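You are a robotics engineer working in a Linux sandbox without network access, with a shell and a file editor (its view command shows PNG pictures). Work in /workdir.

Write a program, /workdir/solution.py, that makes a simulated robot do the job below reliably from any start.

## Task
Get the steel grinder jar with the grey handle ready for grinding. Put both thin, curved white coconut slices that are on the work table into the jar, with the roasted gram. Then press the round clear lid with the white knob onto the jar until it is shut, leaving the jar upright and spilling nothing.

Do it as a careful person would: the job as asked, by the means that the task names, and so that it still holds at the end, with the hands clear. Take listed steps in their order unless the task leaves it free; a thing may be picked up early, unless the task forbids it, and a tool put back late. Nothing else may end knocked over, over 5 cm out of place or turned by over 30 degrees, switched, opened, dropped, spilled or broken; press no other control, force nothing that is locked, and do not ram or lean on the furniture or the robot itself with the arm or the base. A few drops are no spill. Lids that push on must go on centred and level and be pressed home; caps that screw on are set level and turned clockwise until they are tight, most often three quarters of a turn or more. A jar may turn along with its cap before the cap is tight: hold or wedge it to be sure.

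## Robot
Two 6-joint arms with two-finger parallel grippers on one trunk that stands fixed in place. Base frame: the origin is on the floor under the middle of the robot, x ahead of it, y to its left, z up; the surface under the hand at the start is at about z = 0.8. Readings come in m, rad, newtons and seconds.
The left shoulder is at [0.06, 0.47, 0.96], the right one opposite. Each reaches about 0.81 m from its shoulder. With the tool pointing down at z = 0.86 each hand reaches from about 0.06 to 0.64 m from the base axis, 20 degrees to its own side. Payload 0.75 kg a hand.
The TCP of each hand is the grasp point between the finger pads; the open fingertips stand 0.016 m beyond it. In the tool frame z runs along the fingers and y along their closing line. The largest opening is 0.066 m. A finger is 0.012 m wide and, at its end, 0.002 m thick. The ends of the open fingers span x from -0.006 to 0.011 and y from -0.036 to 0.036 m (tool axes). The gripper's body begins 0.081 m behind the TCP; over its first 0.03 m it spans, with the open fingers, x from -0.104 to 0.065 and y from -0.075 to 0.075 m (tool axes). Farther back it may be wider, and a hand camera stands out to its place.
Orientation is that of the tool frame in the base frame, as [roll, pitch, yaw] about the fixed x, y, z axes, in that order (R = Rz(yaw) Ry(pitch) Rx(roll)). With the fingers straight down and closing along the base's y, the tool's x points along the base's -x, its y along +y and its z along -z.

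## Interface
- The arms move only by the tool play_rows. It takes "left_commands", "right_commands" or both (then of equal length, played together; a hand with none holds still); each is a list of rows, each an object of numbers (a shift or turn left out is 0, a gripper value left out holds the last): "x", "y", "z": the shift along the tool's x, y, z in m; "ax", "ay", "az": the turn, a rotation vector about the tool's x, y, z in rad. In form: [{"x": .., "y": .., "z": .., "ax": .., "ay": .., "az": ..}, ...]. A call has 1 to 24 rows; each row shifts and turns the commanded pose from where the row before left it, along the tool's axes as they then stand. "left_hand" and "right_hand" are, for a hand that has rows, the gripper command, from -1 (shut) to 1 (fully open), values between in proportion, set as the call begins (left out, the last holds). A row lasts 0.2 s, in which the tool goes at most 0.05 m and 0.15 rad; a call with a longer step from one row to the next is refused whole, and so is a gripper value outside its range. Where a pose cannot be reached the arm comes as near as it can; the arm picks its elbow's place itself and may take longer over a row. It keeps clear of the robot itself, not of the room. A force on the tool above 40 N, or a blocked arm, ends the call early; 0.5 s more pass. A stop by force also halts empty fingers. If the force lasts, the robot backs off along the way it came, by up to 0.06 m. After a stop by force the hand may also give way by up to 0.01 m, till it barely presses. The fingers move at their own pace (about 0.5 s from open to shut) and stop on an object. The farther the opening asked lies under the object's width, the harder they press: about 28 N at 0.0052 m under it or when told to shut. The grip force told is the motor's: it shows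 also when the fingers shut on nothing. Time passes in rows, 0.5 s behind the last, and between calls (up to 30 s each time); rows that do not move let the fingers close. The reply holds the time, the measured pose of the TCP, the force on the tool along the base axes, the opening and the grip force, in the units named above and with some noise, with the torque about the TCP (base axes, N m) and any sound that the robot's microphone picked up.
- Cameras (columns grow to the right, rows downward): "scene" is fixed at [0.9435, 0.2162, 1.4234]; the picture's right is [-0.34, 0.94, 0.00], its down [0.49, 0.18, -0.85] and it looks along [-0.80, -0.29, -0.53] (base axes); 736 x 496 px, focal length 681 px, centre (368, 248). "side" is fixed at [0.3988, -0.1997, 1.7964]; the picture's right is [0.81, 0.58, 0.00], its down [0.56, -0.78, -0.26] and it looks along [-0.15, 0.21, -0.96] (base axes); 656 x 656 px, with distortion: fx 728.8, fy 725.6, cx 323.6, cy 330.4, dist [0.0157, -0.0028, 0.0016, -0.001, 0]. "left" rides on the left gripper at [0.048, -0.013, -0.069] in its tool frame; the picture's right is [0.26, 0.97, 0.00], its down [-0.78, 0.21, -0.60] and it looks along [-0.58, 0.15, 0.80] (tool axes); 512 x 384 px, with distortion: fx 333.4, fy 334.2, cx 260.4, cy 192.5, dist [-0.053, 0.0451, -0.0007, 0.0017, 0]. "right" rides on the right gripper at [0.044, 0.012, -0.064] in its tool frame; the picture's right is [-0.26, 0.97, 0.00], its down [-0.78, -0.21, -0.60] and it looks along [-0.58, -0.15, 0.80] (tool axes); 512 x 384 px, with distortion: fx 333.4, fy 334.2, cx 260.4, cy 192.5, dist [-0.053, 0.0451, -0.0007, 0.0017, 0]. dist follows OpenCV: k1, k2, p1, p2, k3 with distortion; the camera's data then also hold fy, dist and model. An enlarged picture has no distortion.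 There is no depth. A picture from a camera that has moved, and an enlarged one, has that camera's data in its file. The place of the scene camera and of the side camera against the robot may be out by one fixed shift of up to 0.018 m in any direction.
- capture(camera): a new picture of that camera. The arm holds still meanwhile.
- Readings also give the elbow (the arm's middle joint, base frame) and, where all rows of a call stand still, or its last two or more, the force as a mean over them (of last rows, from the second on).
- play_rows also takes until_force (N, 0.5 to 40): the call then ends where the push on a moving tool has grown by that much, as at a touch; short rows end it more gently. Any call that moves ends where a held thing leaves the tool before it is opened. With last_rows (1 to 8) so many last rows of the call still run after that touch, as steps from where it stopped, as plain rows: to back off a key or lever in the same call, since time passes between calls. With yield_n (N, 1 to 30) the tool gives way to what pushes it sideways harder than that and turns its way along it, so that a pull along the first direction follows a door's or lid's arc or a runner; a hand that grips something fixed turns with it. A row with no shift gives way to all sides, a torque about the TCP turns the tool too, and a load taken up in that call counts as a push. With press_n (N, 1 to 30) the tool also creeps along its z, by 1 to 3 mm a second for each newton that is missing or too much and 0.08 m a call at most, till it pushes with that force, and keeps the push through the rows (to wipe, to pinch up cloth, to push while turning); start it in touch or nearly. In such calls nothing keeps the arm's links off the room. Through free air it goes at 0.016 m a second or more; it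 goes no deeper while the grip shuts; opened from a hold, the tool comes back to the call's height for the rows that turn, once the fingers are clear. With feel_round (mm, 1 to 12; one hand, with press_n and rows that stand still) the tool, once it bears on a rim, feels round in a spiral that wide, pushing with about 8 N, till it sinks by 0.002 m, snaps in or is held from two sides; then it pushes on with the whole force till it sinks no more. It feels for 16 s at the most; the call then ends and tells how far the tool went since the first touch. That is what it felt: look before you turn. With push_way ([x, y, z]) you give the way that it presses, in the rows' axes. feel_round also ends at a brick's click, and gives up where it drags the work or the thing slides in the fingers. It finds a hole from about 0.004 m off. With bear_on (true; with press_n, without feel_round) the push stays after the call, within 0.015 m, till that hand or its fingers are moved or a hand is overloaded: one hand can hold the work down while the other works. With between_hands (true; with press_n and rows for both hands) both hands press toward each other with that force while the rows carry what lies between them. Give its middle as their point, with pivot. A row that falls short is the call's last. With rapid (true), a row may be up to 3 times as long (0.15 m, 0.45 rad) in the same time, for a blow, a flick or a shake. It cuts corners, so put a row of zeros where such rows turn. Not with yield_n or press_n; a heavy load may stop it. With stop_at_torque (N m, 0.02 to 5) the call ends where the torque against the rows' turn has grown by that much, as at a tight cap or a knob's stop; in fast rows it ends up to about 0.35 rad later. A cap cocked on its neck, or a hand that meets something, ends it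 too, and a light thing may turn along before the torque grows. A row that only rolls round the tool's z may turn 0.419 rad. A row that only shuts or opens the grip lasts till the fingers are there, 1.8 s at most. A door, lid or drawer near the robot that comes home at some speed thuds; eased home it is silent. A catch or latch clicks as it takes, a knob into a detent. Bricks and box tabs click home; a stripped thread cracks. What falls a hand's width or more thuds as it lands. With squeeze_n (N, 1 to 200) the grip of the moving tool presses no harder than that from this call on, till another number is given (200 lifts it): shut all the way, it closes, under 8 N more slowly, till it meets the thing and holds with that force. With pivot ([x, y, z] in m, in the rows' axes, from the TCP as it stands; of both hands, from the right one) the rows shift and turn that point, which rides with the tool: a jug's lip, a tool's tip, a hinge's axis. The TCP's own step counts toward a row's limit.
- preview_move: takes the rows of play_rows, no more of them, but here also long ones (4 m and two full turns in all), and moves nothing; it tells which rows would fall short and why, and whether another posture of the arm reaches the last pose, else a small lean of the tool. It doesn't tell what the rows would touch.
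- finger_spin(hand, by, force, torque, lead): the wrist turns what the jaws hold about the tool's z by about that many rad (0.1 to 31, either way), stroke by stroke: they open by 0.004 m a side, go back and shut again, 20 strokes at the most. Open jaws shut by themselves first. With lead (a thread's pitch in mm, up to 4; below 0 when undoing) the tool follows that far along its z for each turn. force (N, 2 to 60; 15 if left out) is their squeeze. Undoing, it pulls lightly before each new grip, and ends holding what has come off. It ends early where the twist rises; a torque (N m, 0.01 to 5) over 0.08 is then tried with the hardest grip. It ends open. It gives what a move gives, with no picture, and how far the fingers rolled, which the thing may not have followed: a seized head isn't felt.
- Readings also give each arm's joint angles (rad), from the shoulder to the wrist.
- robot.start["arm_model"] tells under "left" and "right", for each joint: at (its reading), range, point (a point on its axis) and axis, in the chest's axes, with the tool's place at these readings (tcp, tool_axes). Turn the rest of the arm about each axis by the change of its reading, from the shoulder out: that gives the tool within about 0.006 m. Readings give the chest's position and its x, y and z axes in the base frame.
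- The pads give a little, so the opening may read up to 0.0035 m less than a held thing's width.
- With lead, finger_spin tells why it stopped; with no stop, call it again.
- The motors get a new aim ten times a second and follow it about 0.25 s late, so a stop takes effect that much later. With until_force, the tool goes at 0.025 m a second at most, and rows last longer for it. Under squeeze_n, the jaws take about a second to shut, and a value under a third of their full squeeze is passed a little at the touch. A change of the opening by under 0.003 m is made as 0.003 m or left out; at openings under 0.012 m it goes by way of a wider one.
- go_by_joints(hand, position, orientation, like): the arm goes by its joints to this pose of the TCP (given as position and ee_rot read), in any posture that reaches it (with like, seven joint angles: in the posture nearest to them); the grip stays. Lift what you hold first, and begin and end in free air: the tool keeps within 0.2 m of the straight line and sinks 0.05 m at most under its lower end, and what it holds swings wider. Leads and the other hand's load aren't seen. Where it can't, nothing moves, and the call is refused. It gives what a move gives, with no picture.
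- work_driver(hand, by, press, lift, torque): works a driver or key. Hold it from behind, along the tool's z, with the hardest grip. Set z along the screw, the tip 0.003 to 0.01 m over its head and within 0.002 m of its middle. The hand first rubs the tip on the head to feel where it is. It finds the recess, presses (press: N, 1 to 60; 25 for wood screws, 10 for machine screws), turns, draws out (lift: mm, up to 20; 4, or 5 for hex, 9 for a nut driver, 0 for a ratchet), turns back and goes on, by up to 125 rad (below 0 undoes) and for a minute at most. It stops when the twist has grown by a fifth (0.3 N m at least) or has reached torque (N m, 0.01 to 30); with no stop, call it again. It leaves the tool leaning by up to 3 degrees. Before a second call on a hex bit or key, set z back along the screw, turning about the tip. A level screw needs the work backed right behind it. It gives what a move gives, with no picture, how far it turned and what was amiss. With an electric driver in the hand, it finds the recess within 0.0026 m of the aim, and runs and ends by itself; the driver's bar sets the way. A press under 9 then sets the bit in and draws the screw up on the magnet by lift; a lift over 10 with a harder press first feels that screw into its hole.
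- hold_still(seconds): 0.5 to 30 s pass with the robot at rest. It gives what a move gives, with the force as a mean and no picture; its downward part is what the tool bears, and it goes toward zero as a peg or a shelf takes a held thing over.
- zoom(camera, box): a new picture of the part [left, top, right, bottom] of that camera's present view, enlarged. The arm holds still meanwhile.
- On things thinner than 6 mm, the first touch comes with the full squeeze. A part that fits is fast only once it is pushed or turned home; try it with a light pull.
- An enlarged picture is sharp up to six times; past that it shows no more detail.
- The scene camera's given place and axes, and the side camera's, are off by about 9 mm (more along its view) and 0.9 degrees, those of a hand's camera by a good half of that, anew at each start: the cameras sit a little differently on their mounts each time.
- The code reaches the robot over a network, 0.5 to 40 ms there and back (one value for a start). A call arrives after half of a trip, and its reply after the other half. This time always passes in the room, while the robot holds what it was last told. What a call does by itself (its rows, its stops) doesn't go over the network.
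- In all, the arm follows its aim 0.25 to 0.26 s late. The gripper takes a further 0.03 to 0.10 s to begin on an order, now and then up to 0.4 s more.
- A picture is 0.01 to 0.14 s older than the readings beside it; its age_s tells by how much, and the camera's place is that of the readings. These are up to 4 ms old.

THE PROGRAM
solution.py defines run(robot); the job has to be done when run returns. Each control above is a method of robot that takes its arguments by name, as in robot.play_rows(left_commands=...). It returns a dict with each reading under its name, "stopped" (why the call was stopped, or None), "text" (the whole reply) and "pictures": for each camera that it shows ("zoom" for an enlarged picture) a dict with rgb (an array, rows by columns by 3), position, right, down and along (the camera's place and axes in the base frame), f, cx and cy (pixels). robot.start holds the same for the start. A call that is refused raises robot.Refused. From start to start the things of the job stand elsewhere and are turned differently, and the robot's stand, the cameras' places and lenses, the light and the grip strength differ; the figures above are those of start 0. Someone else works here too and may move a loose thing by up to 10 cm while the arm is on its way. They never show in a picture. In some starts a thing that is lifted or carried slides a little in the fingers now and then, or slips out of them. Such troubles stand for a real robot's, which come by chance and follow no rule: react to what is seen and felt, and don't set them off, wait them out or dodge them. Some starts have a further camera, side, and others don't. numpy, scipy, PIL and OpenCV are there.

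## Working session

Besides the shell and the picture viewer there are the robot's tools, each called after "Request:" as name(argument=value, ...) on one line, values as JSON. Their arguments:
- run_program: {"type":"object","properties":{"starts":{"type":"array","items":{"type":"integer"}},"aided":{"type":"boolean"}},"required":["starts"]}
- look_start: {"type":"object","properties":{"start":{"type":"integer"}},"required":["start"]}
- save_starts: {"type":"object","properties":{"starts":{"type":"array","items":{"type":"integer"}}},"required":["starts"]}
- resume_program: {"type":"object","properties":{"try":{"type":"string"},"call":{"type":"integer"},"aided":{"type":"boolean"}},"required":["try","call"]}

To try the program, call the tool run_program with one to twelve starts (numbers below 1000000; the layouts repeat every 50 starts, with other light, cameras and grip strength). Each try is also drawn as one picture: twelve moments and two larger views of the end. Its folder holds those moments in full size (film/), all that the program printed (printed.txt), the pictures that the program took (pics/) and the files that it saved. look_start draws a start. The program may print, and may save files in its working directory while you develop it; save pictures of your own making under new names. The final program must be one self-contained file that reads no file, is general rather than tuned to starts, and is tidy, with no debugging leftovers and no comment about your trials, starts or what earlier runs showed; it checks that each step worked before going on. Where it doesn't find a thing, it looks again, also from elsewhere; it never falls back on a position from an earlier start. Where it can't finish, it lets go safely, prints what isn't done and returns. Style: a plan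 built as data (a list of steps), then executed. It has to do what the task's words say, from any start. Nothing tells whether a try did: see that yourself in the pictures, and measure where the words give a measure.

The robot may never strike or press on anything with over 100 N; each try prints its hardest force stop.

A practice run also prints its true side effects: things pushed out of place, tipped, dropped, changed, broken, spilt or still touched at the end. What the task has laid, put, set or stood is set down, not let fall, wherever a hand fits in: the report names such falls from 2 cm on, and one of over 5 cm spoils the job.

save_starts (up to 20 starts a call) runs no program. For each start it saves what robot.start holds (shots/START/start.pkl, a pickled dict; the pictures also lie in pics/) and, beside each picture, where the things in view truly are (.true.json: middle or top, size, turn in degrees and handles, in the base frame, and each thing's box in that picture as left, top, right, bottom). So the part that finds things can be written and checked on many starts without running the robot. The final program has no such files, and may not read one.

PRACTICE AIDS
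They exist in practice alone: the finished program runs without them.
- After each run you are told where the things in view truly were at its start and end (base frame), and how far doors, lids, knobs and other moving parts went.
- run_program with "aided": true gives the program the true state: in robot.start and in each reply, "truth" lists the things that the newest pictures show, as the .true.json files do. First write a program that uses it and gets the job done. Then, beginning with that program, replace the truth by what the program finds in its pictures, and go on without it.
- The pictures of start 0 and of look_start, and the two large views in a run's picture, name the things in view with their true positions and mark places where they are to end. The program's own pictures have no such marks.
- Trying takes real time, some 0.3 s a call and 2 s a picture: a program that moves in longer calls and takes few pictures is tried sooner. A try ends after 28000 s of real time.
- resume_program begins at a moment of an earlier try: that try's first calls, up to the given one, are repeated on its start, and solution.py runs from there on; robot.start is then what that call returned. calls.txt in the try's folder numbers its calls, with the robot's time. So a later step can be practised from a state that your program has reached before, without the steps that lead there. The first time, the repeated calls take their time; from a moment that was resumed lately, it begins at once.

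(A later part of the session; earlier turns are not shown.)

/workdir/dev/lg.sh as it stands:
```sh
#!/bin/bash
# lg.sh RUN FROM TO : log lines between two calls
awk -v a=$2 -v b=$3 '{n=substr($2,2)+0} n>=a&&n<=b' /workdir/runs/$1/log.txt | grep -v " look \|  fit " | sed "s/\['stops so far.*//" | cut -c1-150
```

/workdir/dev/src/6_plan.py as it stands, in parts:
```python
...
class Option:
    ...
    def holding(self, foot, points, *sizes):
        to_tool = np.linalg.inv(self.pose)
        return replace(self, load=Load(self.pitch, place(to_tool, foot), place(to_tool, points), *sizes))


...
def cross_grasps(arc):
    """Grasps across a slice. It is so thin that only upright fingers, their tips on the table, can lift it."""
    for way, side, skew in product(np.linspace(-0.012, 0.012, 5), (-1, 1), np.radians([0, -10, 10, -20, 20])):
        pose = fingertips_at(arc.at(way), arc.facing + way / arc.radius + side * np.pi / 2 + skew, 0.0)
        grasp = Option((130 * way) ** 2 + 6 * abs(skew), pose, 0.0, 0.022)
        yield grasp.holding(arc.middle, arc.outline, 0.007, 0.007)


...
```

```bash
cd /workdir; cat dev/src/7_job.py
```

```text
# ----------------------------------------------------------------------------------- the job

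# Poses of the left hand for looking over the table (x, y, z, heading and pitch in degrees);
# the right hand mirrors them.
SURVEY = ((0.20, 0.27, 1.10, -15, -12), (0.22, 0.08, 1.08, -15, -12), (0.38, 0.36, 1.08, -105, -10),
          (0.36, 0.20, 1.00, -95, 0), (0.50, 0.22, 1.02, 175, -10), (0.34, 0.04, 1.00, 70, -5))
SURVEY_SHIFTS = ((0.0, 0.0), (0.0, -0.03), (0.0, 0.05))     # for looking again from elsewhere
SPARE_SPOTS = box(np.arange(0.065, 0.25, 0.02), np.arange(-0.28, 0.29, 0.02), [TABLE])    # from the near edge
AROUND_RIM = cylinder((0.08, 0.09), (0.07, 0.15))
SLICES = 2
SLICE_SQUEEZE = 7.5     # a slice breaks under a firm grip
HANDOVER_COST = 15.0
OFF_THE_LATCH = np.array([-0.0008, 0.0, 0.0])   # the latch stands close beside the lid's way down
EMPTY = 0.0007          # the opening under which the fingers hold nothing


class Job:
    """What is known of the things, and the actions that the plan is made of."""

    def __init__(self, robot):
        self.mishaps = Trouble, robot.Refused, ValueError, cv2.error    # the last two from useless pictures
        self.arms = [Arm(robot, name) for name in ("left", "right")]
        self.table = None
        self.misses = 0                 # surveys in a row that did not find everything
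        self.jar = self.lid = None      # poses of their feet
        self.lid_in_hand = None
        self.lid_aim = OFF_THE_LATCH    # where the lid is aimed, from the jar's middle
        self.slices = []                # those on the table
        self.tried = []                 # the grasps made on slices so far
        self.released = 0               # the slices let go over the gram
        self.loaded = 0                 # the slices known to lie in the jar
        self.parked = False

    def other(self, arm):
        return self.arms[arm is self.arms[0]]

    @property
    def snapped(self):
        return any(arm.snapped for arm in self.arms)

    @property
    def shut(self):
        """Whether the lid was heard to go home, and was last seen to sit on the jar."""
        if self.lid is None or not self.snapped:
            return False
        return np.linalg.norm(self.lid[:3, 3] - self.jar[:3, 3] - UP * SEAT) < 0.007 and tilt_of(self.lid) < 0.05

    # Looking.

    def look(self, arm, points=None):
        """A picture from a hand. A whole one is placed by the table's grain, and refines the hand's pose."""
        view = arm.capture(points)
        view.mask_fingers()
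        modelled = view.hand
        if points is None and self.table.settle(view):
            arm.touch_up = view.hand @ np.linalg.inv(modelled)
        else:
            view.hand, view.pose = arm.touch_up @ view.hand, arm.touch_up @ view.pose
        return view

    def watch(self, worker):
        """An enlarged picture of the jar's top from the hand that isn't working."""
        return self.look(self.other(worker), place(self.jar, AROUND_RIM))

    def sweep(self, arm, take):
        """Pictures of the table from all round, each made by take()."""
        self.other(arm).park()
        arm.rise()
        arm.grip(OPEN)
        ahead, aside = SURVEY_SHIFTS[self.misses % len(SURVEY_SHIFTS)]
        views = []
        for x, y, z, heading, pitch in SURVEY:
            position = x + ahead, arm.side * (y + aside), z
            arm.move(hand_pose(position, arm.side * np.radians(heading), np.radians(pitch)))
            views.append(take())
        arm.park()
        return views

    def calibrate(self):
        """Calibrates both arms on their first sweeps, and gives the pictures of these."""
        shots = []
        for arm in self.arms:
            views = self.sweep(arm, arm.capture)
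            find_mount(arm, views)
            for view in views:
                arm.locate(view)
                view.mask_fingers()
                shots.append((arm, view))
        self.table = TableMap(shots)
        return [view for _, view in shots]

    def survey(self):
        """Finds the jar, the lid and the slices anew."""
        if self.table is None:
            views = self.calibrate()
        else:
            views = [view for arm in self.arms for view in self.sweep(arm, lambda: self.look(arm))]
        self.misses += 1
        self.slices = []
        area = Grid(WORK_AREA, 0.002)
        jar, self.lid = find_jar(views, area), find_standing(views, LID_RING, area)
        if self.lid is None and self.jar is not None:
            self.lid = find_standing(views, LID_RING, Grid.around(self.jar[:2, 3], 0.06, 0.002), TABLE + SEAT, 5)
            jar = self.jar if jar is None and self.lid is not None else jar
        if jar is None or self.lid is None:
            raise Trouble(f"the {'jar' if jar is None else 'lid'} is not in sight")
        self.jar = jar
        if self.loaded < SLICES:
            hidden = place(jar, JAR_BODY), place(jar, JAR_HANDLE), place(self.lid, LID_BODY)
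            area = Grid(WORK_AREA, 0.001)
            self.slices = find_slices(paleness(views, area, hidden), area, not self.released)[:SLICES]
            counts = [self.released, SLICES - len(self.slices)]
            counts.append(self.count_slices() if any(counts) else 0)
            self.loaded = self.released = int(np.median(counts))
        if len(self.slices) + self.loaded >= SLICES:
            self.misses = 0

    def look_down(self, target):
        """Brings the hand that gets there best to look straight down on a target; gives that arm."""
        options = [option for slant, pitch in ((0, -25), (6, -20), (12, -10))
                   for option in viewpoints(target, 0.23, np.radians(slant), np.radians(pitch))]
        choices = [(cheapest(arm, options, self.jar), arm) for arm in self.arms]
        choices = [(option.cost + 3 * apart(arm.pose[:3, 3], target), option, arm) for option, arm in choices if option]
        if not choices:
            raise Trouble("no hand can look down on the jar")
        _, option, arm = min(choices, key=lambda choice: choice[0])
        self.post_watcher(arm, option.pose[:3, 3])
        arm.grip(OPEN)
        arm.travel(option.pose)
        return arm

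    def count_slices(self):
        """How many slices are to be seen in the jar."""
        for _ in range(3):
            arm = self.look_down(np.r_[self.jar[:2, 3], GRAM])
            if self.check_jar(arm):
                view = self.look(arm, place(self.jar, cylinder((0.06, GRAM - TABLE))))
                return slices_in_jar(view, self.jar)
        raise Trouble("the jar does not stay put")

    def post_watcher(self, worker, *places):
        """Brings the other hand to where it sees the jar and keeps off the worker at these places."""
        watcher, rim = self.other(worker), self.jar[:3, 3] + UP * 0.1
        options = []
        for distance, slant, pitch in ((0.4, 49, 20), (0.47, 49, 20), (0.5, 58, 28), (0.6, 62, 30)):
            for option in viewpoints(rim, distance, np.radians(slant), np.radians(pitch)):
                spot = option.pose[:3, 3]
                if all(apart(spot, each) > 0.22 and watcher.side * (spot - each)[1] > 0.15 for each in (rim, *places)):
                    sight = np.linspace(spot, rim, 12)[:-2]
                    free = min([0.11] + [apart(point, each) for point in sight for each in places])
                    cost = 3 * apart(spot, watcher.pose[:3, 3]) - 8 * watcher.side * (spot - rim)[1] - 60 * free
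                    options.append(replace(option, cost=option.cost + cost))
        choice = cheapest(watcher, options, self.jar)
        if choice is None:
            watcher.park()
        elif np.abs(gap(watcher.pose, choice.pose)).max() > 0.05:
            watcher.travel(choice.pose)
            watcher.grip(OPEN)
            self.look(watcher)

    def check_jar(self, worker):
        """Measures the jar anew with both hands' cameras; tells whether it has stayed where it was."""
        before, own = self.jar, self.look(worker)
        jar = fit_band([own, self.watch(worker)], JAR_RIM, before)
        if jar is None or apart(jar[:3, 3], before[:3, 3]) > 0.004:
            views = [own, self.look(self.other(worker))]
            centre = search_band(views, JAR_RIM, Grid.around(before[:2, 3], 0.12, 0.002))[0]
            views[1] = self.look(self.other(worker), AROUND_RIM + np.r_[centre, TABLE])
            jar = find_jar(views, Grid.around(centre, 0.01, 0.002))
        if jar is None:
            raise Trouble("the jar is no longer in sight")
        self.jar = jar
        return apart(jar[:3, 3], before[:3, 3]) < 0.004

    # Picking up and putting down.

    def choose_pick(self, grasps, goals, lid):
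        """The arm and the grasp by which a thing is best brought to one of goals(arm, grasp), or handed over."""
        plans = []
        for pitch, arm in product(PITCHES, self.arms):
            least = min((cost for cost, _, _ in plans), default=np.inf)
            grasp = cheapest(arm, (each for each in grasps if each.pitch == pitch and each.cost < least), self.jar, lid)
            if grasp and grasp.cost < least:
                goal = cheapest(arm, goals(arm, grasp), self.jar)
                plans.append((grasp.cost + (goal.cost if goal else HANDOVER_COST), arm, grasp))
        return min(plans, key=lambda plan: plan[0], default=(None, None, None))[1:]

    def approach(self, arm, grasp):
        """Brings the open hand to a little over a grasp, and gives its picture from there."""
        self.post_watcher(arm, grasp.pose[:3, 3])
        arm.rise()
        arm.grip(grasp.opening)
        arm.travel(grasp.pose)
        way = arm.way_up(grasp.pose)
        arm.move(way[5], 0.03)
        open_jar_near = self.lid[2, 3] < TABLE + SEAT / 2 and apart(grasp.pose[:3, 3], self.jar[:3, 3]) < 0.3
        if open_jar_near and not self.check_jar(arm):
            raise Trouble("the jar has been moved")
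        arm.move(way[3], 0.02)
        arm.move(arm.raised(grasp.pose, 0.028), 0.02)
        return self.look(arm)

    def lift(self, arm, grasp):
        arm.load = replace(grasp.load, width=arm.opening)
        arm.move(arm.raised(arm.pose, 0.014), 0.012, within=0.004)
        self.check_load(arm)

    @staticmethod
    def check_load(arm):
        if arm.opening < max(arm.load.width - 0.006, EMPTY):
            raise Trouble("it has slipped in the fingers")

    @staticmethod
    def let_go(arm, wider=0.012):
        arm.grip(np.clip(arm.opening + wider, 0.018, OPEN))
        arm.load = None
        arm.rise()

    def carry(self, arm, pose):
        """Brings the load level to over or under a pose, and then to it. It stays low where the way is free."""
        level = hand_pose(place(pose, arm.load.foot), heading_of(pose), arm.load.pitch, point=arm.load.foot)
        way = np.linspace(arm.pose[:3, 3], level[:3, 3], 20) * [1, 1, 0] + UP * (TABLE + 0.05)
        free = clearance(way, self.jar, self.lid) > 0.025 + np.linalg.norm(arm.load.points[:, :2], axis=1).max()
        height = TABLE + (0.043 if free else JAR_TOP + 0.025)
        for end in (arm.pose, level):
            arm.move(arm.raised(end, height - place(end, arm.load.foot)[2]), 0.02)
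        arm.move(pose, 0.02)
        self.check_load(arm)

    def spare_spots(self, shoulder, start):
        """Free spots of the table, each with a cost that grows away from `start` and out of easy reach."""
        for spot in SPARE_SPOTS + [self.table.near_edge, 0.0, 0.0]:
            room = clearance(LID_BODY + spot, self.jar, self.lid)
            if room > 0.015 and all(apart(spot, arc.middle) > 0.09 for arc in self.slices):
                yield 100 * max(apart(spot, shoulder), 0.5) + 100 * max(0.05 - room, 0) + 10 * apart(spot, start), spot

    def set_down(self, arm):
        """Puts the load on a free spot of the table, within reach of the arm nearest to the jar."""
        shoulder = min((each.shoulder for each in self.arms), key=lambda point: apart(point, self.jar[:3, 3]))
        options = [Option(cost, hand_pose(spot, heading, arm.load.pitch, point=arm.load.foot))
                   for cost, spot in self.spare_spots(shoulder, arm.pose[:3, 3]) for heading in HEADINGS]
        spot = cheapest(arm, options, self.jar, self.lid)
        if spot is None:
            raise Trouble("there is no free spot to put it down")
        self.other(arm).park()
        self.carry(arm, arm.raised(spot.pose, 0.025))
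        self.look(arm)
        arm.lower(shifted(spot.pose, -UP * 0.002))
        arm.ease()
        self.let_go(arm)

    def free_hands(self):
        """Puts down whatever is held, and takes the hands up."""
        for arm in self.arms:
            arm.play([arm.command] * 5)
            if arm.load is not None and arm.opening > EMPTY and arm.squeeze > 1.5 and not self.shut:
                self.set_down(arm)
            elif arm.load is not None or arm.squeeze > 1.5:
                self.let_go(arm)
            arm.rise()

    # The slices.

    def awkward(self, spot, arm):
        """How hard it would be for an arm to get a slice from this spot of the table."""
        spot = np.r_[spot[:2], TABLE]
        room = min([clearance(spot[None], self.jar, self.lid)] + [apart(spot, arc.middle) for arc in self.slices])
        return 100 * np.maximum([0.1 - room, apart(spot, arm.shoulder) - 0.54,
                                 2 * (self.table.near_edge + 0.09 - spot[0])], 0).sum()

    def gateway(self, arm, start):
        """The side from which a slice comes to the jar: near, off the handle, and open enough to get it back."""
        def cost(outward):
            climb, gate = (self.jar[:3, 3] + distance * outward for distance in (CLIMB, GATE))
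            spots = np.vstack([np.linspace(start, climb, 5), np.linspace(climb, gate, 3)])
            nearest = min(apart(spot, self.jar[:3, 3]) for spot in np.linspace(start, climb, 20))
            return (10 * apart(start, climb) + 0.25 * sum(self.awkward(spot, arm) for spot in spots)
                    + 300 * max(0.09 - nearest, 0))

        return min((outward for outward in direction(HEADINGS) if outward @ self.jar[:3, 0] < 0.6), key=cost)

    def drops(self, arm, grasp):
        return slice_drops(self.jar, grasp.load, self.gateway(arm, grasp.pose[:3, 3]))

    def failures(self, grasp):
        """How often a grasp much like this one has left a slice lying there."""
        gaps = [gap(old.pose, grasp.pose) for old in self.tried if old.pitch == grasp.pitch]
        return sum(np.linalg.norm(each[:3]) < 0.012 and np.linalg.norm(each[3:]) < 0.4 for each in gaps)

    def choose_grasp(self, grasps):
        """The arm and the grasp for a slice: if may be, a new one, on the table and off the other slice."""
        others, rated = np.vstack([NO_POINTS] + [arc.line for arc in self.slices]), []
        for grasp in grasps:
            x, y, _ = (place(np.linalg.inv(grasp.pose), others) - FINGERTIP).T
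            in_the_way = (np.abs(x) < 0.011) & (np.abs(y) < grasp.opening / 2 + 0.008)
            overhang = self.table.near_edge + 0.003 - place(grasp.pose, fingertips(grasp.opening))[:, 0].min()
            cost = 3 * self.failures(grasp) + 5 * in_the_way.sum() + 600 * max(overhang, 0)
            rated.append(replace(grasp, cost=grasp.cost + cost))
        return self.choose_pick(rated, self.drops, self.lid)

    def come_to_slice(self, arm, option, arc):
        if not shows_slice(self.approach(arm, option), arc):
            raise Trouble("the slice is no longer where it was")

    @staticmethod
    def land(arm, pose):
        """Rests the fingertips on the table; tells how far over the pose they have met it."""
        met = min(arm.touch_down(shifted(pose, -UP * 0.002)) - 0.002, (arm.pose - pose)[2, 3])
        if met > 0.0035:
            raise Trouble("a finger has landed on something")
        if met < -0.005:
            raise Trouble("the fingertips have missed the table")
        return met

    def pinch(self, arm, grasp):
        """Brings the fingertips down on both sides of a slice, and shuts them gently."""
        for _ in range(4):
            self.land(arm, grasp.pose)
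            if abs((np.linalg.inv(grasp.pose) @ arm.pose)[0, 3]) < 0.0028:
                arm.grip(max(grasp.load.width - 0.012, 0.0), SLICE_SQUEEZE)
                if arm.opening < grasp.load.width - 0.005:
                    raise Trouble("the fingers have missed the slice")
                if arm.opening < grasp.load.width + 0.005:
                    return
                arm.grip(grasp.opening)
            arm.move(arm.raised(grasp.pose, 0.012), 0.012)
        raise Trouble("the fingers do not close on the slice")

    def landing(self, push):
        """Where the fingertips feel for the table: at the start of a stroke, unless that is beyond the edge."""
        return push.pose if place(push.pose, FINGERTIP)[0] > self.table.near_edge + 0.008 else push.way[-1]

    def choose_push(self, arc):
        """The arm and the stroke that push a slice toward where an upright hand can get at it."""
        def awkward(spot):
            return min(self.awkward(spot, arm) for arm in self.arms)

        def can_land(push):
            spot = place(self.landing(push), FINGERTIP)
            return spot[0] > self.table.near_edge + 0.008 and min(apart(spot, each) for each in arc.line) > 0.015

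        room, shifts = min(clearance(arc.line, self.jar, self.lid), ROOM), []
        for shift in np.vstack([length * direction(HEADINGS) for length in (0.04, 0.07, 0.1)]):
            gain = awkward(arc.middle) - awkward(arc.middle + shift)
            swept = np.linspace(arc.line, arc.line + shift, 8).reshape(-1, 3)
            if gain > 0.5 and clearance(swept, self.jar, self.lid) > room - 0.002:
                shifts.append((shift, 10 * np.linalg.norm(shift) - gain))
        for asides in ((0.0,), (-0.008, 0.008), (-0.015, 0.015)):
            pushes = [push for (shift, cost), aside in product(shifts, asides)
                      for push in slice_pushes(arc, shift, aside, cost) if can_land(push)]
            choices = [(arm, push) for arm in self.arms if (push := cheapest(arm, pushes, self.jar, self.lid))]
            if choices:
                return min(choices, key=lambda choice: choice[1].cost)
        return None, None

    def push_slice(self, arm, push, arc):
        """Makes a stroke with the fingertips just over the table."""
        self.come_to_slice(arm, push, arc)
        landing = self.landing(push)
        arm.move(shifted(landing, UP * 0.02), 0.02)
        skim = UP * (self.land(arm, landing) + 0.0008)
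        for pose in (landing, push.pose):
            arm.move(shifted(pose, UP * 0.015), 0.02)
        arm.lower(shifted(push.pose, skim))
        for pose in (push.pose, *push.way):
            arm.move(shifted(pose, skim), 0.008)
            if apart(arm.pose[:3, 3], pose[:3, 3]) > 0.008:
                raise Trouble("the fingertips have caught on something")
        arm.rise()

    def lay_slice(self, arm, crossing, drop, outward):
        """Takes a slice over the jar's rim, in short steps down a gentle slope, and lets it go over the gram."""
        inside = (place(crossing.way[0], FINGERTIP) - self.jar[:3, 3]) @ outward + 0.003
        distances = np.arange(inside, CLIMB - 0.005, 0.011)[::-1]
        slope = [over_the_rim(self.jar, crossing.pose, arm.load, distance * outward, room)
                 for distance, room in zip(distances, np.interp(distances - inside, (0.0, 0.095), SLOPE))]
        outside = np.count_nonzero(distances > 0.05)
        for pose in slope[:outside]:
            arm.move(pose, 0.012)
        self.check_load(arm)
        self.released += 1
        for pose in (*slope[outside:], *crossing.way, shifted(drop.pose, UP * 0.01)):
            arm.move(pose, 0.012)
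        if arm.lower(drop.pose, 0.005) > 0.015:
            raise Trouble("the hand does not get down to the gram")
        self.let_go(arm, drop.opening - arm.opening)

    def bring_slice(self, arm):
        """Carries a slice into the jar, wherever that now is, or else to where the other hand can take it on."""
        for _ in range(3):
            jar, outward = self.jar, self.gateway(arm, arm.pose[:3, 3])
            drop = cheapest(arm, slice_drops(jar, arm.load, outward), jar, self.lid)
            crossing = drop and cheapest(arm, rim_crossings(jar, drop.pose, arm.load, outward), jar, self.lid)
            if crossing is None:
                return self.set_down(arm)
            self.post_watcher(arm, arm.pose[:3, 3], crossing.pose[:3, 3])
            self.carry(arm, crossing.pose)
            if self.check_jar(arm):
                shift = (self.jar - jar)[:3, 3]
                self.lay_slice(arm, crossing.shifted(shift), drop.shifted(shift), outward)
                self.loaded = min(self.count_slices(), self.released)
                return
        raise Trouble("the jar does not stay put")

    def load_slice(self):
        """Brings one slice from the table onto the gram, or else to where it is easier to get at."""
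        if not self.slices:
            raise Trouble("no slice is in sight on the table")
        arc = self.slices.pop(0)
        grasps = list(end_grasps(arc) if arc.tight else cross_grasps(arc))
        arm, grasp = self.choose_grasp(each for each in grasps if self.failures(each) < 2)
        if arm is None:
            arm, push = self.choose_push(arc)
            if arm is not None:
                return self.push_slice(arm, push, arc)
            arm, grasp = self.choose_grasp([*grasps, *makeshift_grasps(arc)] if arc.tight else grasps)
        if arm is None:
            raise Trouble("no hand can get at the slice")
        self.come_to_slice(arm, grasp, arc)
        self.tried.append(grasp)
        self.pinch(arm, grasp)
        self.lift(arm, grasp)
        self.bring_slice(arm)

    # The lid.

    def seats(self, arm, grasp):
        """The hand's poses with the lid, held by this grasp, on the jar."""
        return knob_grasps(frame(position=self.jar[:3, 3] + UP * SEAT), [grasp.pitch])

    def take_lid(self):
        """Lifts the lid by its knob; gives the arm and the grasp."""
        arm, grasp = self.choose_pick(list(knob_grasps(self.lid, PITCHES)), self.seats, None)
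        if arm is None:
            raise Trouble("no hand can get at the lid")
        lid = fit_band([self.approach(arm, grasp)], LID_RING, self.lid, 3)
        if lid is None:
            raise Trouble("the lid is no longer where it was")
        pose = shifted(grasp.pose, lid[:3, 3] - self.lid[:3, 3])
        if arm.lower(pose) > 0.003:
            raise Trouble("a finger has landed on something")
        arm.move(pose, 0.012, within=0.0015)
        arm.grip(0.0)
        if not 0.022 < arm.opening < 0.035:
            raise Trouble("the fingers have missed the lid's knob")
        self.lid_in_hand, self.lid = np.linalg.inv(arm.pose) @ lid, None
        self.lift(arm, grasp)
        arm.rise()
        return arm, grasp

    def bring_lid(self, arm, grasp):
        """Carries the lid to a little over the jar, wherever that now is; tells whether the arm reaches there."""
        for _ in range(3):
            seat = cheapest(arm, self.seats(arm, grasp), self.jar)
            if seat is None:
                return False
            self.post_watcher(arm)
            arm.travel(seat.pose)
            arm.move(arm.raised(seat.pose, 0.04), 0.02)
            self.check_load(arm)
            if self.check_jar(arm):
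                return True
        raise Trouble("the jar does not stay put")

    def held_lid(self, arm):
        """The lid's pose: its tilt as the other hand sees it, its place as this one does."""
        self.check_load(arm)
        own, other = self.look(arm), self.watch(arm)
        lid = fit_band([own, other], LID_RING, own.hand @ self.lid_in_hand, 5, (0.012, 0.005, 0.002))
        if lid is None:
            raise Trouble("the lid does not show in the fingers")
        for view, free in ((other, 5), (own, 3)):
            refined = fit_band([view], LID_RING, lid, free, (0.003, 0.002))
            lid = lid if refined is None else refined
        self.lid_in_hand = np.linalg.inv(own.hand) @ lid
        return lid

    def seated_hand(self, arm, shift):
        """The hand's pose, turned as little as may be, that holds the lid level and so far off its seat."""
        lid = self.held_lid(arm)
        change = np.r_[self.jar[:3, 3] + UP * SEAT + shift - lid[:3, 3], np.cross(lid[:3, 2], UP)]
        return nudge(change, lid[:3, 3]) @ arm.pose

    def seat_lid(self, arm):
        """Lowers the lid until its skirt is inside the jar's rim; tells whether it got there.

        A lid that catches on the rim leans toward the side that it has to go to. One that stays
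        level has met the latch.
        """
        aside = self.jar[:3, :3] @ self.lid_aim
        for height in (0.02, 0.011):
            arm.move(self.seated_hand(arm, aside + UP * height), 0.012, within=0.0015)
        arm.lower(self.seated_hand(arm, aside), 0.002)
        lid = np.linalg.inv(self.jar) @ self.held_lid(arm)
        if lid[2, 3] + LID_RING.radius * tilt_of(lid) < JAR_TOP - 0.0007:
            return True
        way = lid[:3, 2] * [1, 1, 0] if tilt_of(lid) > 0.025 else OFF_THE_LATCH
        self.lid_aim = self.lid_aim + 0.001 * way / np.linalg.norm(way)
        arm.ease()
        return False

    def press(self, arm):
        """Presses straight down, harder and harder, until the lid snaps home or the arm nears its limit."""
        start = arm.pose
        for _ in range(14):
            if self.snapped or arm.force[2] > 28 or np.linalg.norm(arm.force) > 35:
                break
            arm.move(shifted(start, UP * (arm.pose[2, 3] - start[2, 3] - 0.004)), 0.012)
        arm.ease()

    def close_jar(self):
        """Takes the lid by its knob, sets it on the jar and presses it home."""
        arm, grasp = self.take_lid()
        self.lid_aim = OFF_THE_LATCH
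        for each in self.arms:
            each.snapped = False
        for _ in range(5):
            if not self.bring_lid(arm, grasp):
                return self.set_down(arm)
            try:
                if self.seat_lid(arm):
                    self.press(arm)
            except Trouble as trouble:
                self.check_load(arm)
                print(f"while setting the lid on: {trouble}")
            if self.snapped:
                break
        else:
            raise Trouble("the lid does not go home")
        self.lid = frame(position=self.jar[:3, 3] + UP * SEAT)
        self.let_go(arm)
        arm = self.look_down(self.lid[:3, 3] - UP * 0.04)
        self.lid = fit_band([self.look(arm), self.watch(arm)], LID_RING, self.lid, 5, (0.01, 0.005, 0.002))

    def clear_hands(self):
        for arm in self.arms:
            arm.park()
        self.parked = True


@dataclass(frozen=True)
class Step:
    name: str
    act: object
    done: object
    tries: int


PLAN = [
    Step("find the jar, its lid and the slices", Job.survey, lambda job: job.lid is not None and job.slices, 4),
    Step("put the first slice into the jar", Job.load_slice, lambda job: job.loaded >= 1, 18),
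    Step("put the second slice into the jar", Job.load_slice, lambda job: job.loaded >= 2, 18),
    Step("press the lid shut", Job.close_jar, lambda job: job.shut, 6),
    Step("take the hands clear", Job.clear_hands, lambda job: job.parked, 2),
]


def carry_out(job, step):
    """Tries a step until its check holds; before each further try, looks at everything anew."""
    for attempt in range(step.tries):
        try:
            if attempt:
                job.free_hands()
                job.survey()
            if not step.done(job):
                step.act(job)
            if step.done(job):
                return True
        except job.mishaps as trouble:
            print(f"{step.name}: {trouble}")
    return False


def run(robot):
    job = Job(robot)
    for index, step in enumerate(PLAN):
        if not carry_out(job, step):
            for tidy_up in (job.free_hands, job.clear_hands):
                try:
                    tidy_up()
                except job.mishaps as trouble:
                    print(f"while stopping: {trouble}")
            print("Not done: " + "; ".join(later.name for later in PLAN[index:]) + ".")
            return
    print("Done: both slices are in the jar and its lid is shut.")
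```

```bash
cd /workdir; tail -3 runs/083_start16/res.jsonl; dev/lg.sh 083_start16 228 245 2>&1 | cut -c1-260 | head -50; grep -i -n "trouble\|stop" runs/083_start16/printed.txt | head -20; for r in 2 21; do python3 - <<EOF
import json
n=0;bad=0
for l in open('runs/083_start$r/res.jsonl'):
    R=json.loads(l); st=R['steps']; n+=1
    if not st or R.get('out')!=2 or max(abs(x) for x in R['jar'])>0.3 or abs(st[0][3]-st[-1][3])>2: print(R['n'],R['low'],R['pitch'],R['roll'],R['trail'],st,R.get('jar'),R.get('out'))
print($r,n)
EOF
done
```

```text
{"n": 213, "low": 3.0, "pitch": 10, "roll": 0, "steps": [[94, 12.0, 6.2, 8, 4, 925], [83, 11.3, 6.2, 8, 4, 924], [72, 9.7, 6.2, 8, 5, 923], [61, 8.3, 6.2, 8, 4, 921], [50, 5.9, 6.2, 8, 4, 919], [39, 4.5, 6.2, 7, 5, 918]], "trail": 0, "jar": [0.0, 0.0, 0.0], "tilt": 8, "out": 2}
{"n": 223, "low": 5.0, "pitch": 10, "roll": 0, "steps": [[94, 8.4, 6.2, 7, 5, 922], [83, 6.7, 6.2, 7, 5, 920], [72, 6.8, 6.2, 7, 5, 920], [61, 7.4, 6.2, 7, 4, 920], [50, 2.6, 6.2, 7, 5, 916], [39, 2.8, 6.2, 7, 4, 916]], "trail": 0, "jar": [0.0, 0.0, 0.0], "tilt": 7, "out": 2}
{"n": 233, "low": 7.0, "pitch": 10, "roll": 0, "steps": [[94, 5.2, 6.2, 7, 4, 918], [83, 5.1, 6.2, 7, 4, 918], [72, 5.9, 6.2, 6, 4, 919], [61, 2.9, 6.2, 6, 4, 916], [50, 5.6, 6.2, 6, 5, 919]], "trail": 0}
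 500.2 #228      r [327.6  25.3 932.4] F [ 6.4  9.6 -0.5] w 0.0062 g 9.7  
 500.2 #228       truth coconut slice0.052 [0.332 0.021 0.92 ] 7 46.0
 501.9 #229      r [318.6  31.  927.6] F [4.4 6.9 6.6] w 0.0062 g 9.8  
 501.9 #229       truth coconut slice0.052 [0.323 0.028 0.916] 7 46.0
 503.2 #230      r [307.9  34.  927.8] F [-10.2 -23.1  -4.4] w 0.0062 g 9.6  
 503.2 #230       truth coconut slice0.052 [0.312 0.031 0.916] 7 46.0
 505.0 #231      r [307.   34.8 940. ] F [-4.1 -6.1 -8.3] w 0.0062 g 9.1  
 505.0 #231       truth coconut slice0.052 [0.311 0.031 0.928] 7 46.0
 507.7 #233      r [378.3  -1.1 943.2] F [-12.8 -17.   -4.2] w 0.0062 g 9.2  
 507.7 #233       truth coconut slice0.052 [ 0.383 -0.005  0.931] 6 46.0
 510.5 #234      r [369.9   0.8 934.4] F [ -6.3 -10.2  -1. ] w 0.0062 g 9.5  
 510.5 #234       truth coconut slice0.052 [ 0.374 -0.003  0.922] 6 46.0
 512.2 #235      r [356.1   8.6 930.2] F [16.3 23.4  2.8] w 0.0062 g 9.7  
 512.2 #235       truth coconut slice0.052 [0.36  0.004 0.918] 7 46.0
 513.4 #236      r [346.7  14.  930.1] F [12.2 18.4 -1.1] w 0.0062 g 9.7  
 513.4 #236       truth coconut slice0.052 [0.351 0.01  0.918] 7 46.0
 514.5 #237      r [337.5  19.8 930.9] F [12.8 21.4  1.3] w 0.0062 g 9.6  
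 514.5 #237       truth coconut slice0.052 [0.342 0.016 0.919] 6 46.0
 516.2 #238      r [327.4  24.1 928. ] F [ -8.3 -16.6  -3.3] w 0.0062 g 10.2  
 516.2 #238       truth coconut slice0.052 [0.332 0.021 0.916] 6 46.0
 517.5 #239      r [318.2  30.5 930.6] F [-11.  -20.3  -4.1] w 0.0062 g 10.0  
 517.5 #239       truth coconut slice0.052 [0.322 0.027 0.919] 6 47.0
 519.1 #240      r [309.4  37.9 927.1] F [ 0.1  0.1 -0.2] w 0.0 g 17.3 stopped in row 4 (right hand): the held thing left the tool; the commanded pose
 519.1 #240       truth coconut slice0.052 [0.315 0.042 0.859] 36 61.0
 519.1 #240 trouble the right arm was stopped in row 4 (right hand): the held thing left the tool; the commanded pose is now the measured one
 520.6 #241      l [ 213.   279.4 1125.6] F [-0.3   0.26 -0.05] w 0.066 g 0.0  
 520.6 #241       truth coconut slice0.052 [0.315 0.042 0.859] 41 61.0
 522.1 #242      r [309.3  37.8 927. ] F [ 0.34 -0.17 -0.26] w 0.0 g 17.3  
 522.1 #242       truth coconut slice0.052 [0.315 0.043 0.859] 48 62.0
 523.8 #243      r [308.7  38.3 927. ] F [1.11 3.32 0.94] w 0.018 g 0.0  
 523.8 #243       truth coconut slice0.052 [0.315 0.043 0.858] 51 62.0
 525.4 #244      r [308.   36.5 941.8] F [-1.6 -1.5 -8.7] w 0.018 g 0.1  
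 526.9 #245      r [309.   37.7 994.7] F [-1.2 -3.  -9.3] w 0.018 g 0.1  
 526.9 #245       truth coconut slice0.052 [0.315 0.043 0.858] 52 62.0
2 40
21 36
```

```bash
cd /workdir; python3 - <<'EOF'
p='dev/src/6_plan.py'
s=open(p).read()
a="        yield grasp.holding(arc.middle, arc.outline, 0.007, 0.007)\n"
b="        yield grasp.holding(arc.middle, arc.outline, 0.007, 0.007 if arc.tight else 0.0)\n"
assert s.count(a)==1
open(p,'w').write(s.replace(a,b))
EOF
dev/build.sh; cp solution.py dev/final_v71.py; rm -rf dev/src_v71; cp -r dev/src dev/src_v71
grep -n "sag" solution.py; cat dev/off5.py | head -40
```

```text
208:    # How far each error may be off: joint zeros, joint sag, the arm's foot, the camera's mount.
928:    sag: float = 0.0        # how far it may swing down under the fingertips
1022:    lowest = place(pose, np.vstack([load.points, fingertips(load.width)]))[:, 2].min() - load.sag
exec(open('dev/off.py').read().split("def chain")[0])
def work(i):
    job,g=mkjob(i)
    if job is None: return '%d missing'%i
    out=[]
    for t in g('coconut slice'):
        arc=mkarc(t['centre'],np.radians(t['yaw'])+np.pi/2,t['size'][0]<0.047)
        arm,gr=job.choose_grasp(end_grasps(arc) if arc.tight else cross_grasps(arc))
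        k='T' if arc.tight else 'G'
        if arm is None: out.append(k+' nograsp'); continue
        ld=gr.load; o=job.gateway(arm,gr.pose[:3,3]); d=cheapest(arm,job.drops(arm,gr),job.jar,job.lid)
        if d is None: out.append(k+' nodrop'); continue
        t0=time.time(); c=cheapest(arm,rim_crossings(job.jar,d.pose,ld,o),job.jar,job.lid)
        if c is None: out.append(k+' NOCROSS'); continue
        m=place(c.way[0],ld.points.mean(0))-job.jar[:3,3]; b=ld.foot-ld.points.mean(0)
        w=arm.wrist(c.way[0]); w[2]=0
        out.append('%s%s drop p%3d cross p%3d r%3d sw%3d trail%4d len%3.0f h%4.1f c%4.1f rad%4d %.1fs'%(k,arm.name[0],round(np.degrees(d.pitch)),round(np.degrees(c.pitch)),round(np.degrees(np.arcsin(c.pose[2,1]))),
          round(np.degrees(np.angle(np.exp(1j*(heading_of(c.pose)-heading_of(d.pose)))))),np.degrees(np.arccos(np.clip(o@c.pose[:3,:3]@b/np.linalg.norm(b),-1,1))),1e3*(.0565-m@o-.003),1e3*(place(c.pose,ld.points.mean(0))[2]-.904-.012),c.cost,np.degrees(np.arccos(-o@w/np.linalg.norm(w))),time.time()-t0))
    return '%2d %.2f '%(i,min(apart(a.shoulder,job.jar[:3,3]) for a in job.arms))+' | '.join(sorted(out)[::-1])
if __name__=='__main__':
    cv2.setNumThreads(1)
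    with Pool(2) as p:
        for l in p.imap(work,[int(a) for a in sys.argv[1:]] or range(30)): print(l,flush=True)
```

```bash
cd /workdir; timeout 550 python3 dev/off5.py 2>&1 | cut -c1-200 | awk '{print}' | grep -c "" ; timeout 20 true
```

```text
30
```

```bash
cd /workdir; timeout 550 python3 dev/off5.py 2>&1 | cut -c1-170
```

```text
 0 0.51 Tr drop p  0 cross p 10 r  0 sw 60 trail  10 len 17 h 1.6 c 2.8 rad  47 0.1s | Gr drop p  0 cross p  0 r 10 sw 75 trail 169 len 23 h 1.5 c 2.9 rad  63 0.3s
 1 0.49 Tr drop p 30 cross p 20 r  0 sw 15 trail 159 len 31 h 3.3 c 5.0 rad  15 0.1s | G nograsp
 2 0.56 T nograsp | Gr drop p  0 cross p  0 r 10 sw 60 trail 162 len 27 h 1.5 c 3.2 rad  68 0.3s
 3 0.50 Tr drop p 10 cross p 10 r  0 sw 60 trail  10 len 17 h 1.6 c 3.2 rad  63 0.1s | Gr drop p 10 cross p  0 r 10 sw-30 trail  17 len 23 h 1.6 c 2.9 rad  63 0.3s
 4 0.50 Tr drop p  0 cross p  0 r  0 sw-15 trail   0 len 17 h 0.0 c 1.7 rad  55 0.1s | G nograsp
 5 0.48 Tr drop p 30 cross p 30 r  0 sw 30 trail  29 len 21 h 4.6 c 4.2 rad  34 0.1s | Gr drop p 30 cross p 10 r 20 sw-45 trail  19 len 25 h 4.2 c 4.4 rad  29 0.3s
 6 0.52 Tr drop p 20 cross p 20 r  0 sw-30 trail  89 len 35 h 3.3 c 5.1 rad  41 0.1s | Gr drop p  0 cross p  0 r 20 sw 45 trail 160 len 23 h 3.0 c 3.5 rad  52 0.3s
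7 missing
 8 0.53 Tr drop p  0 cross p  0 r  0 sw 75 trail   0 len 17 h 0.0 c 2.1 rad  62 0.1s | Gr drop p  0 cross p  0 r  0 sw 15 trail   0 len 19 h 0.0 c 1.6 rad  63 0.3s
 9 0.49 Tr drop p 30 cross p 30 r  0 sw 30 trail  29 len 21 h 4.6 c 4.4 rad  36 0.1s | Gr drop p 20 cross p  0 r 20 sw-45 trail 155 len 27 h 3.0 c 5.2 rad  32 0.3s
10 0.49 T nograsp | Gr drop p  0 cross p  0 r  0 sw 45 trail   0 len 19 h 0.0 c 3.3 rad  58 0.3s
11 0.48 T nograsp | Gr drop p  0 cross p  0 r  0 sw 15 trail   0 len 19 h 0.0 c 1.9 rad  56 0.3s
12 0.55 Tr drop p 30 cross p 20 r  0 sw  0 trail  19 len 19 h 3.2 c 4.2 rad   5 0.1s | Gr drop p 30 cross p 10 r 20 sw-60 trail  19 len 25 h 4.2 c 5.0 rad  20 0.3s
13 0.51 Tr drop p 10 cross p 10 r  0 sw 60 trail  17 len 23 h 1.6 c 3.1 rad  62 0.1s | Gr drop p  0 cross p  0 r 10 sw 45 trail 169 len 23 h 1.5 c 2.7 rad  47 0.3s
14 0.58 Tr drop p 10 cross p 10 r  0 sw 30 trail   9 len 17 h 1.6 c 2.4 rad  10 0.1s | Gr drop p  0 cross p  0 r 10 sw  0 trail 165 len 25 h 2.2 c 3.0 rad  10 0.3s
15 missing
16 0.47 Tr drop p 10 cross p 10 r  0 sw  0 trail  90 len 33 h 1.6 c 4.0 rad  84 0.1s | G nograsp
17 0.48 Tr drop p 10 cross p 10 r  0 sw 60 trail  10 len 17 h 1.6 c 2.6 rad  59 0.1s | G nograsp
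18 0.50 Tr drop p 10 cross p 10 r  0 sw 45 trail  10 len 17 h 1.6 c 2.7 rad  30 0.1s | Gr drop p  0 cross p  0 r 10 sw 60 trail 169 len 23 h 1.5 c 2.7 rad  30 0.3s
19 0.48 Tr drop p 30 cross p 20 r  0 sw 30 trail  20 len 19 h 3.2 c 4.2 rad  15 0.1s | Gr drop p 30 cross p  0 r 20 sw-75 trail  24 len 25 h 3.2 c 5.0 rad  17 0.3s
20 0.55 Tr drop p 20 cross p 10 r  0 sw 30 trail   9 len 17 h 1.6 c 3.0 rad  37 0.1s | G nograsp
21 0.50 T nodrop | Gr drop p 30 cross p 20 r 20 sw-75 trail  35 len 31 h 8.1 c 9.3 rad  17 0.3s
22 0.50 T nograsp | Gr drop p  0 cross p  0 r 10 sw 15 trail  10 len 21 h 1.6 c 2.6 rad  31 0.3s
23 0.44 Tl drop p  0 cross p  0 r  0 sw-45 trail   0 len 17 h 0.0 c 2.0 rad 122 0.1s | Gl drop p  0 cross p  0 r  0 sw  0 trail   8 len 21 h 0.0 c 1.7 rad 123 0.3s
24 0.49 T nograsp | Gr drop p  0 cross p  0 r  0 sw-15 trail  15 len 23 h 0.0 c 2.0 rad  93 0.3s
25 0.50 T nograsp | G nograsp
26 0.45 Tr drop p 20 cross p 20 r  0 sw 30 trail 159 len 31 h 3.3 c 5.3 rad  27 0.1s | Gr drop p 10 cross p  0 r 20 sw 15 trail 160 len 23 h 3.0 c 4.4 rad  45 0.3s
27 0.61 Tr drop p 20 cross p 10 r  0 sw-15 trail  10 len 17 h 1.6 c 2.8 rad  21 0.1s | Gr drop p  0 cross p  0 r-20 sw-15 trail 160 len 23 h 3.0 c 3.6 rad  23 0.3s
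28 0.47 T nograsp | Gr drop p 10 cross p  0 r 10 sw-15 trail  10 len 21 h 1.6 c 2.6 rad  59 0.3s
29 0.45 Tr drop p 30 cross p 20 r  0 sw 15 trail  24 len 23 h 3.2 c 3.8 rad  43 0.1s | Gr drop p 10 cross p  0 r 20 sw-15 trail 150 len 25 h 4.0 c 4.8 rad  42 0.3s
```

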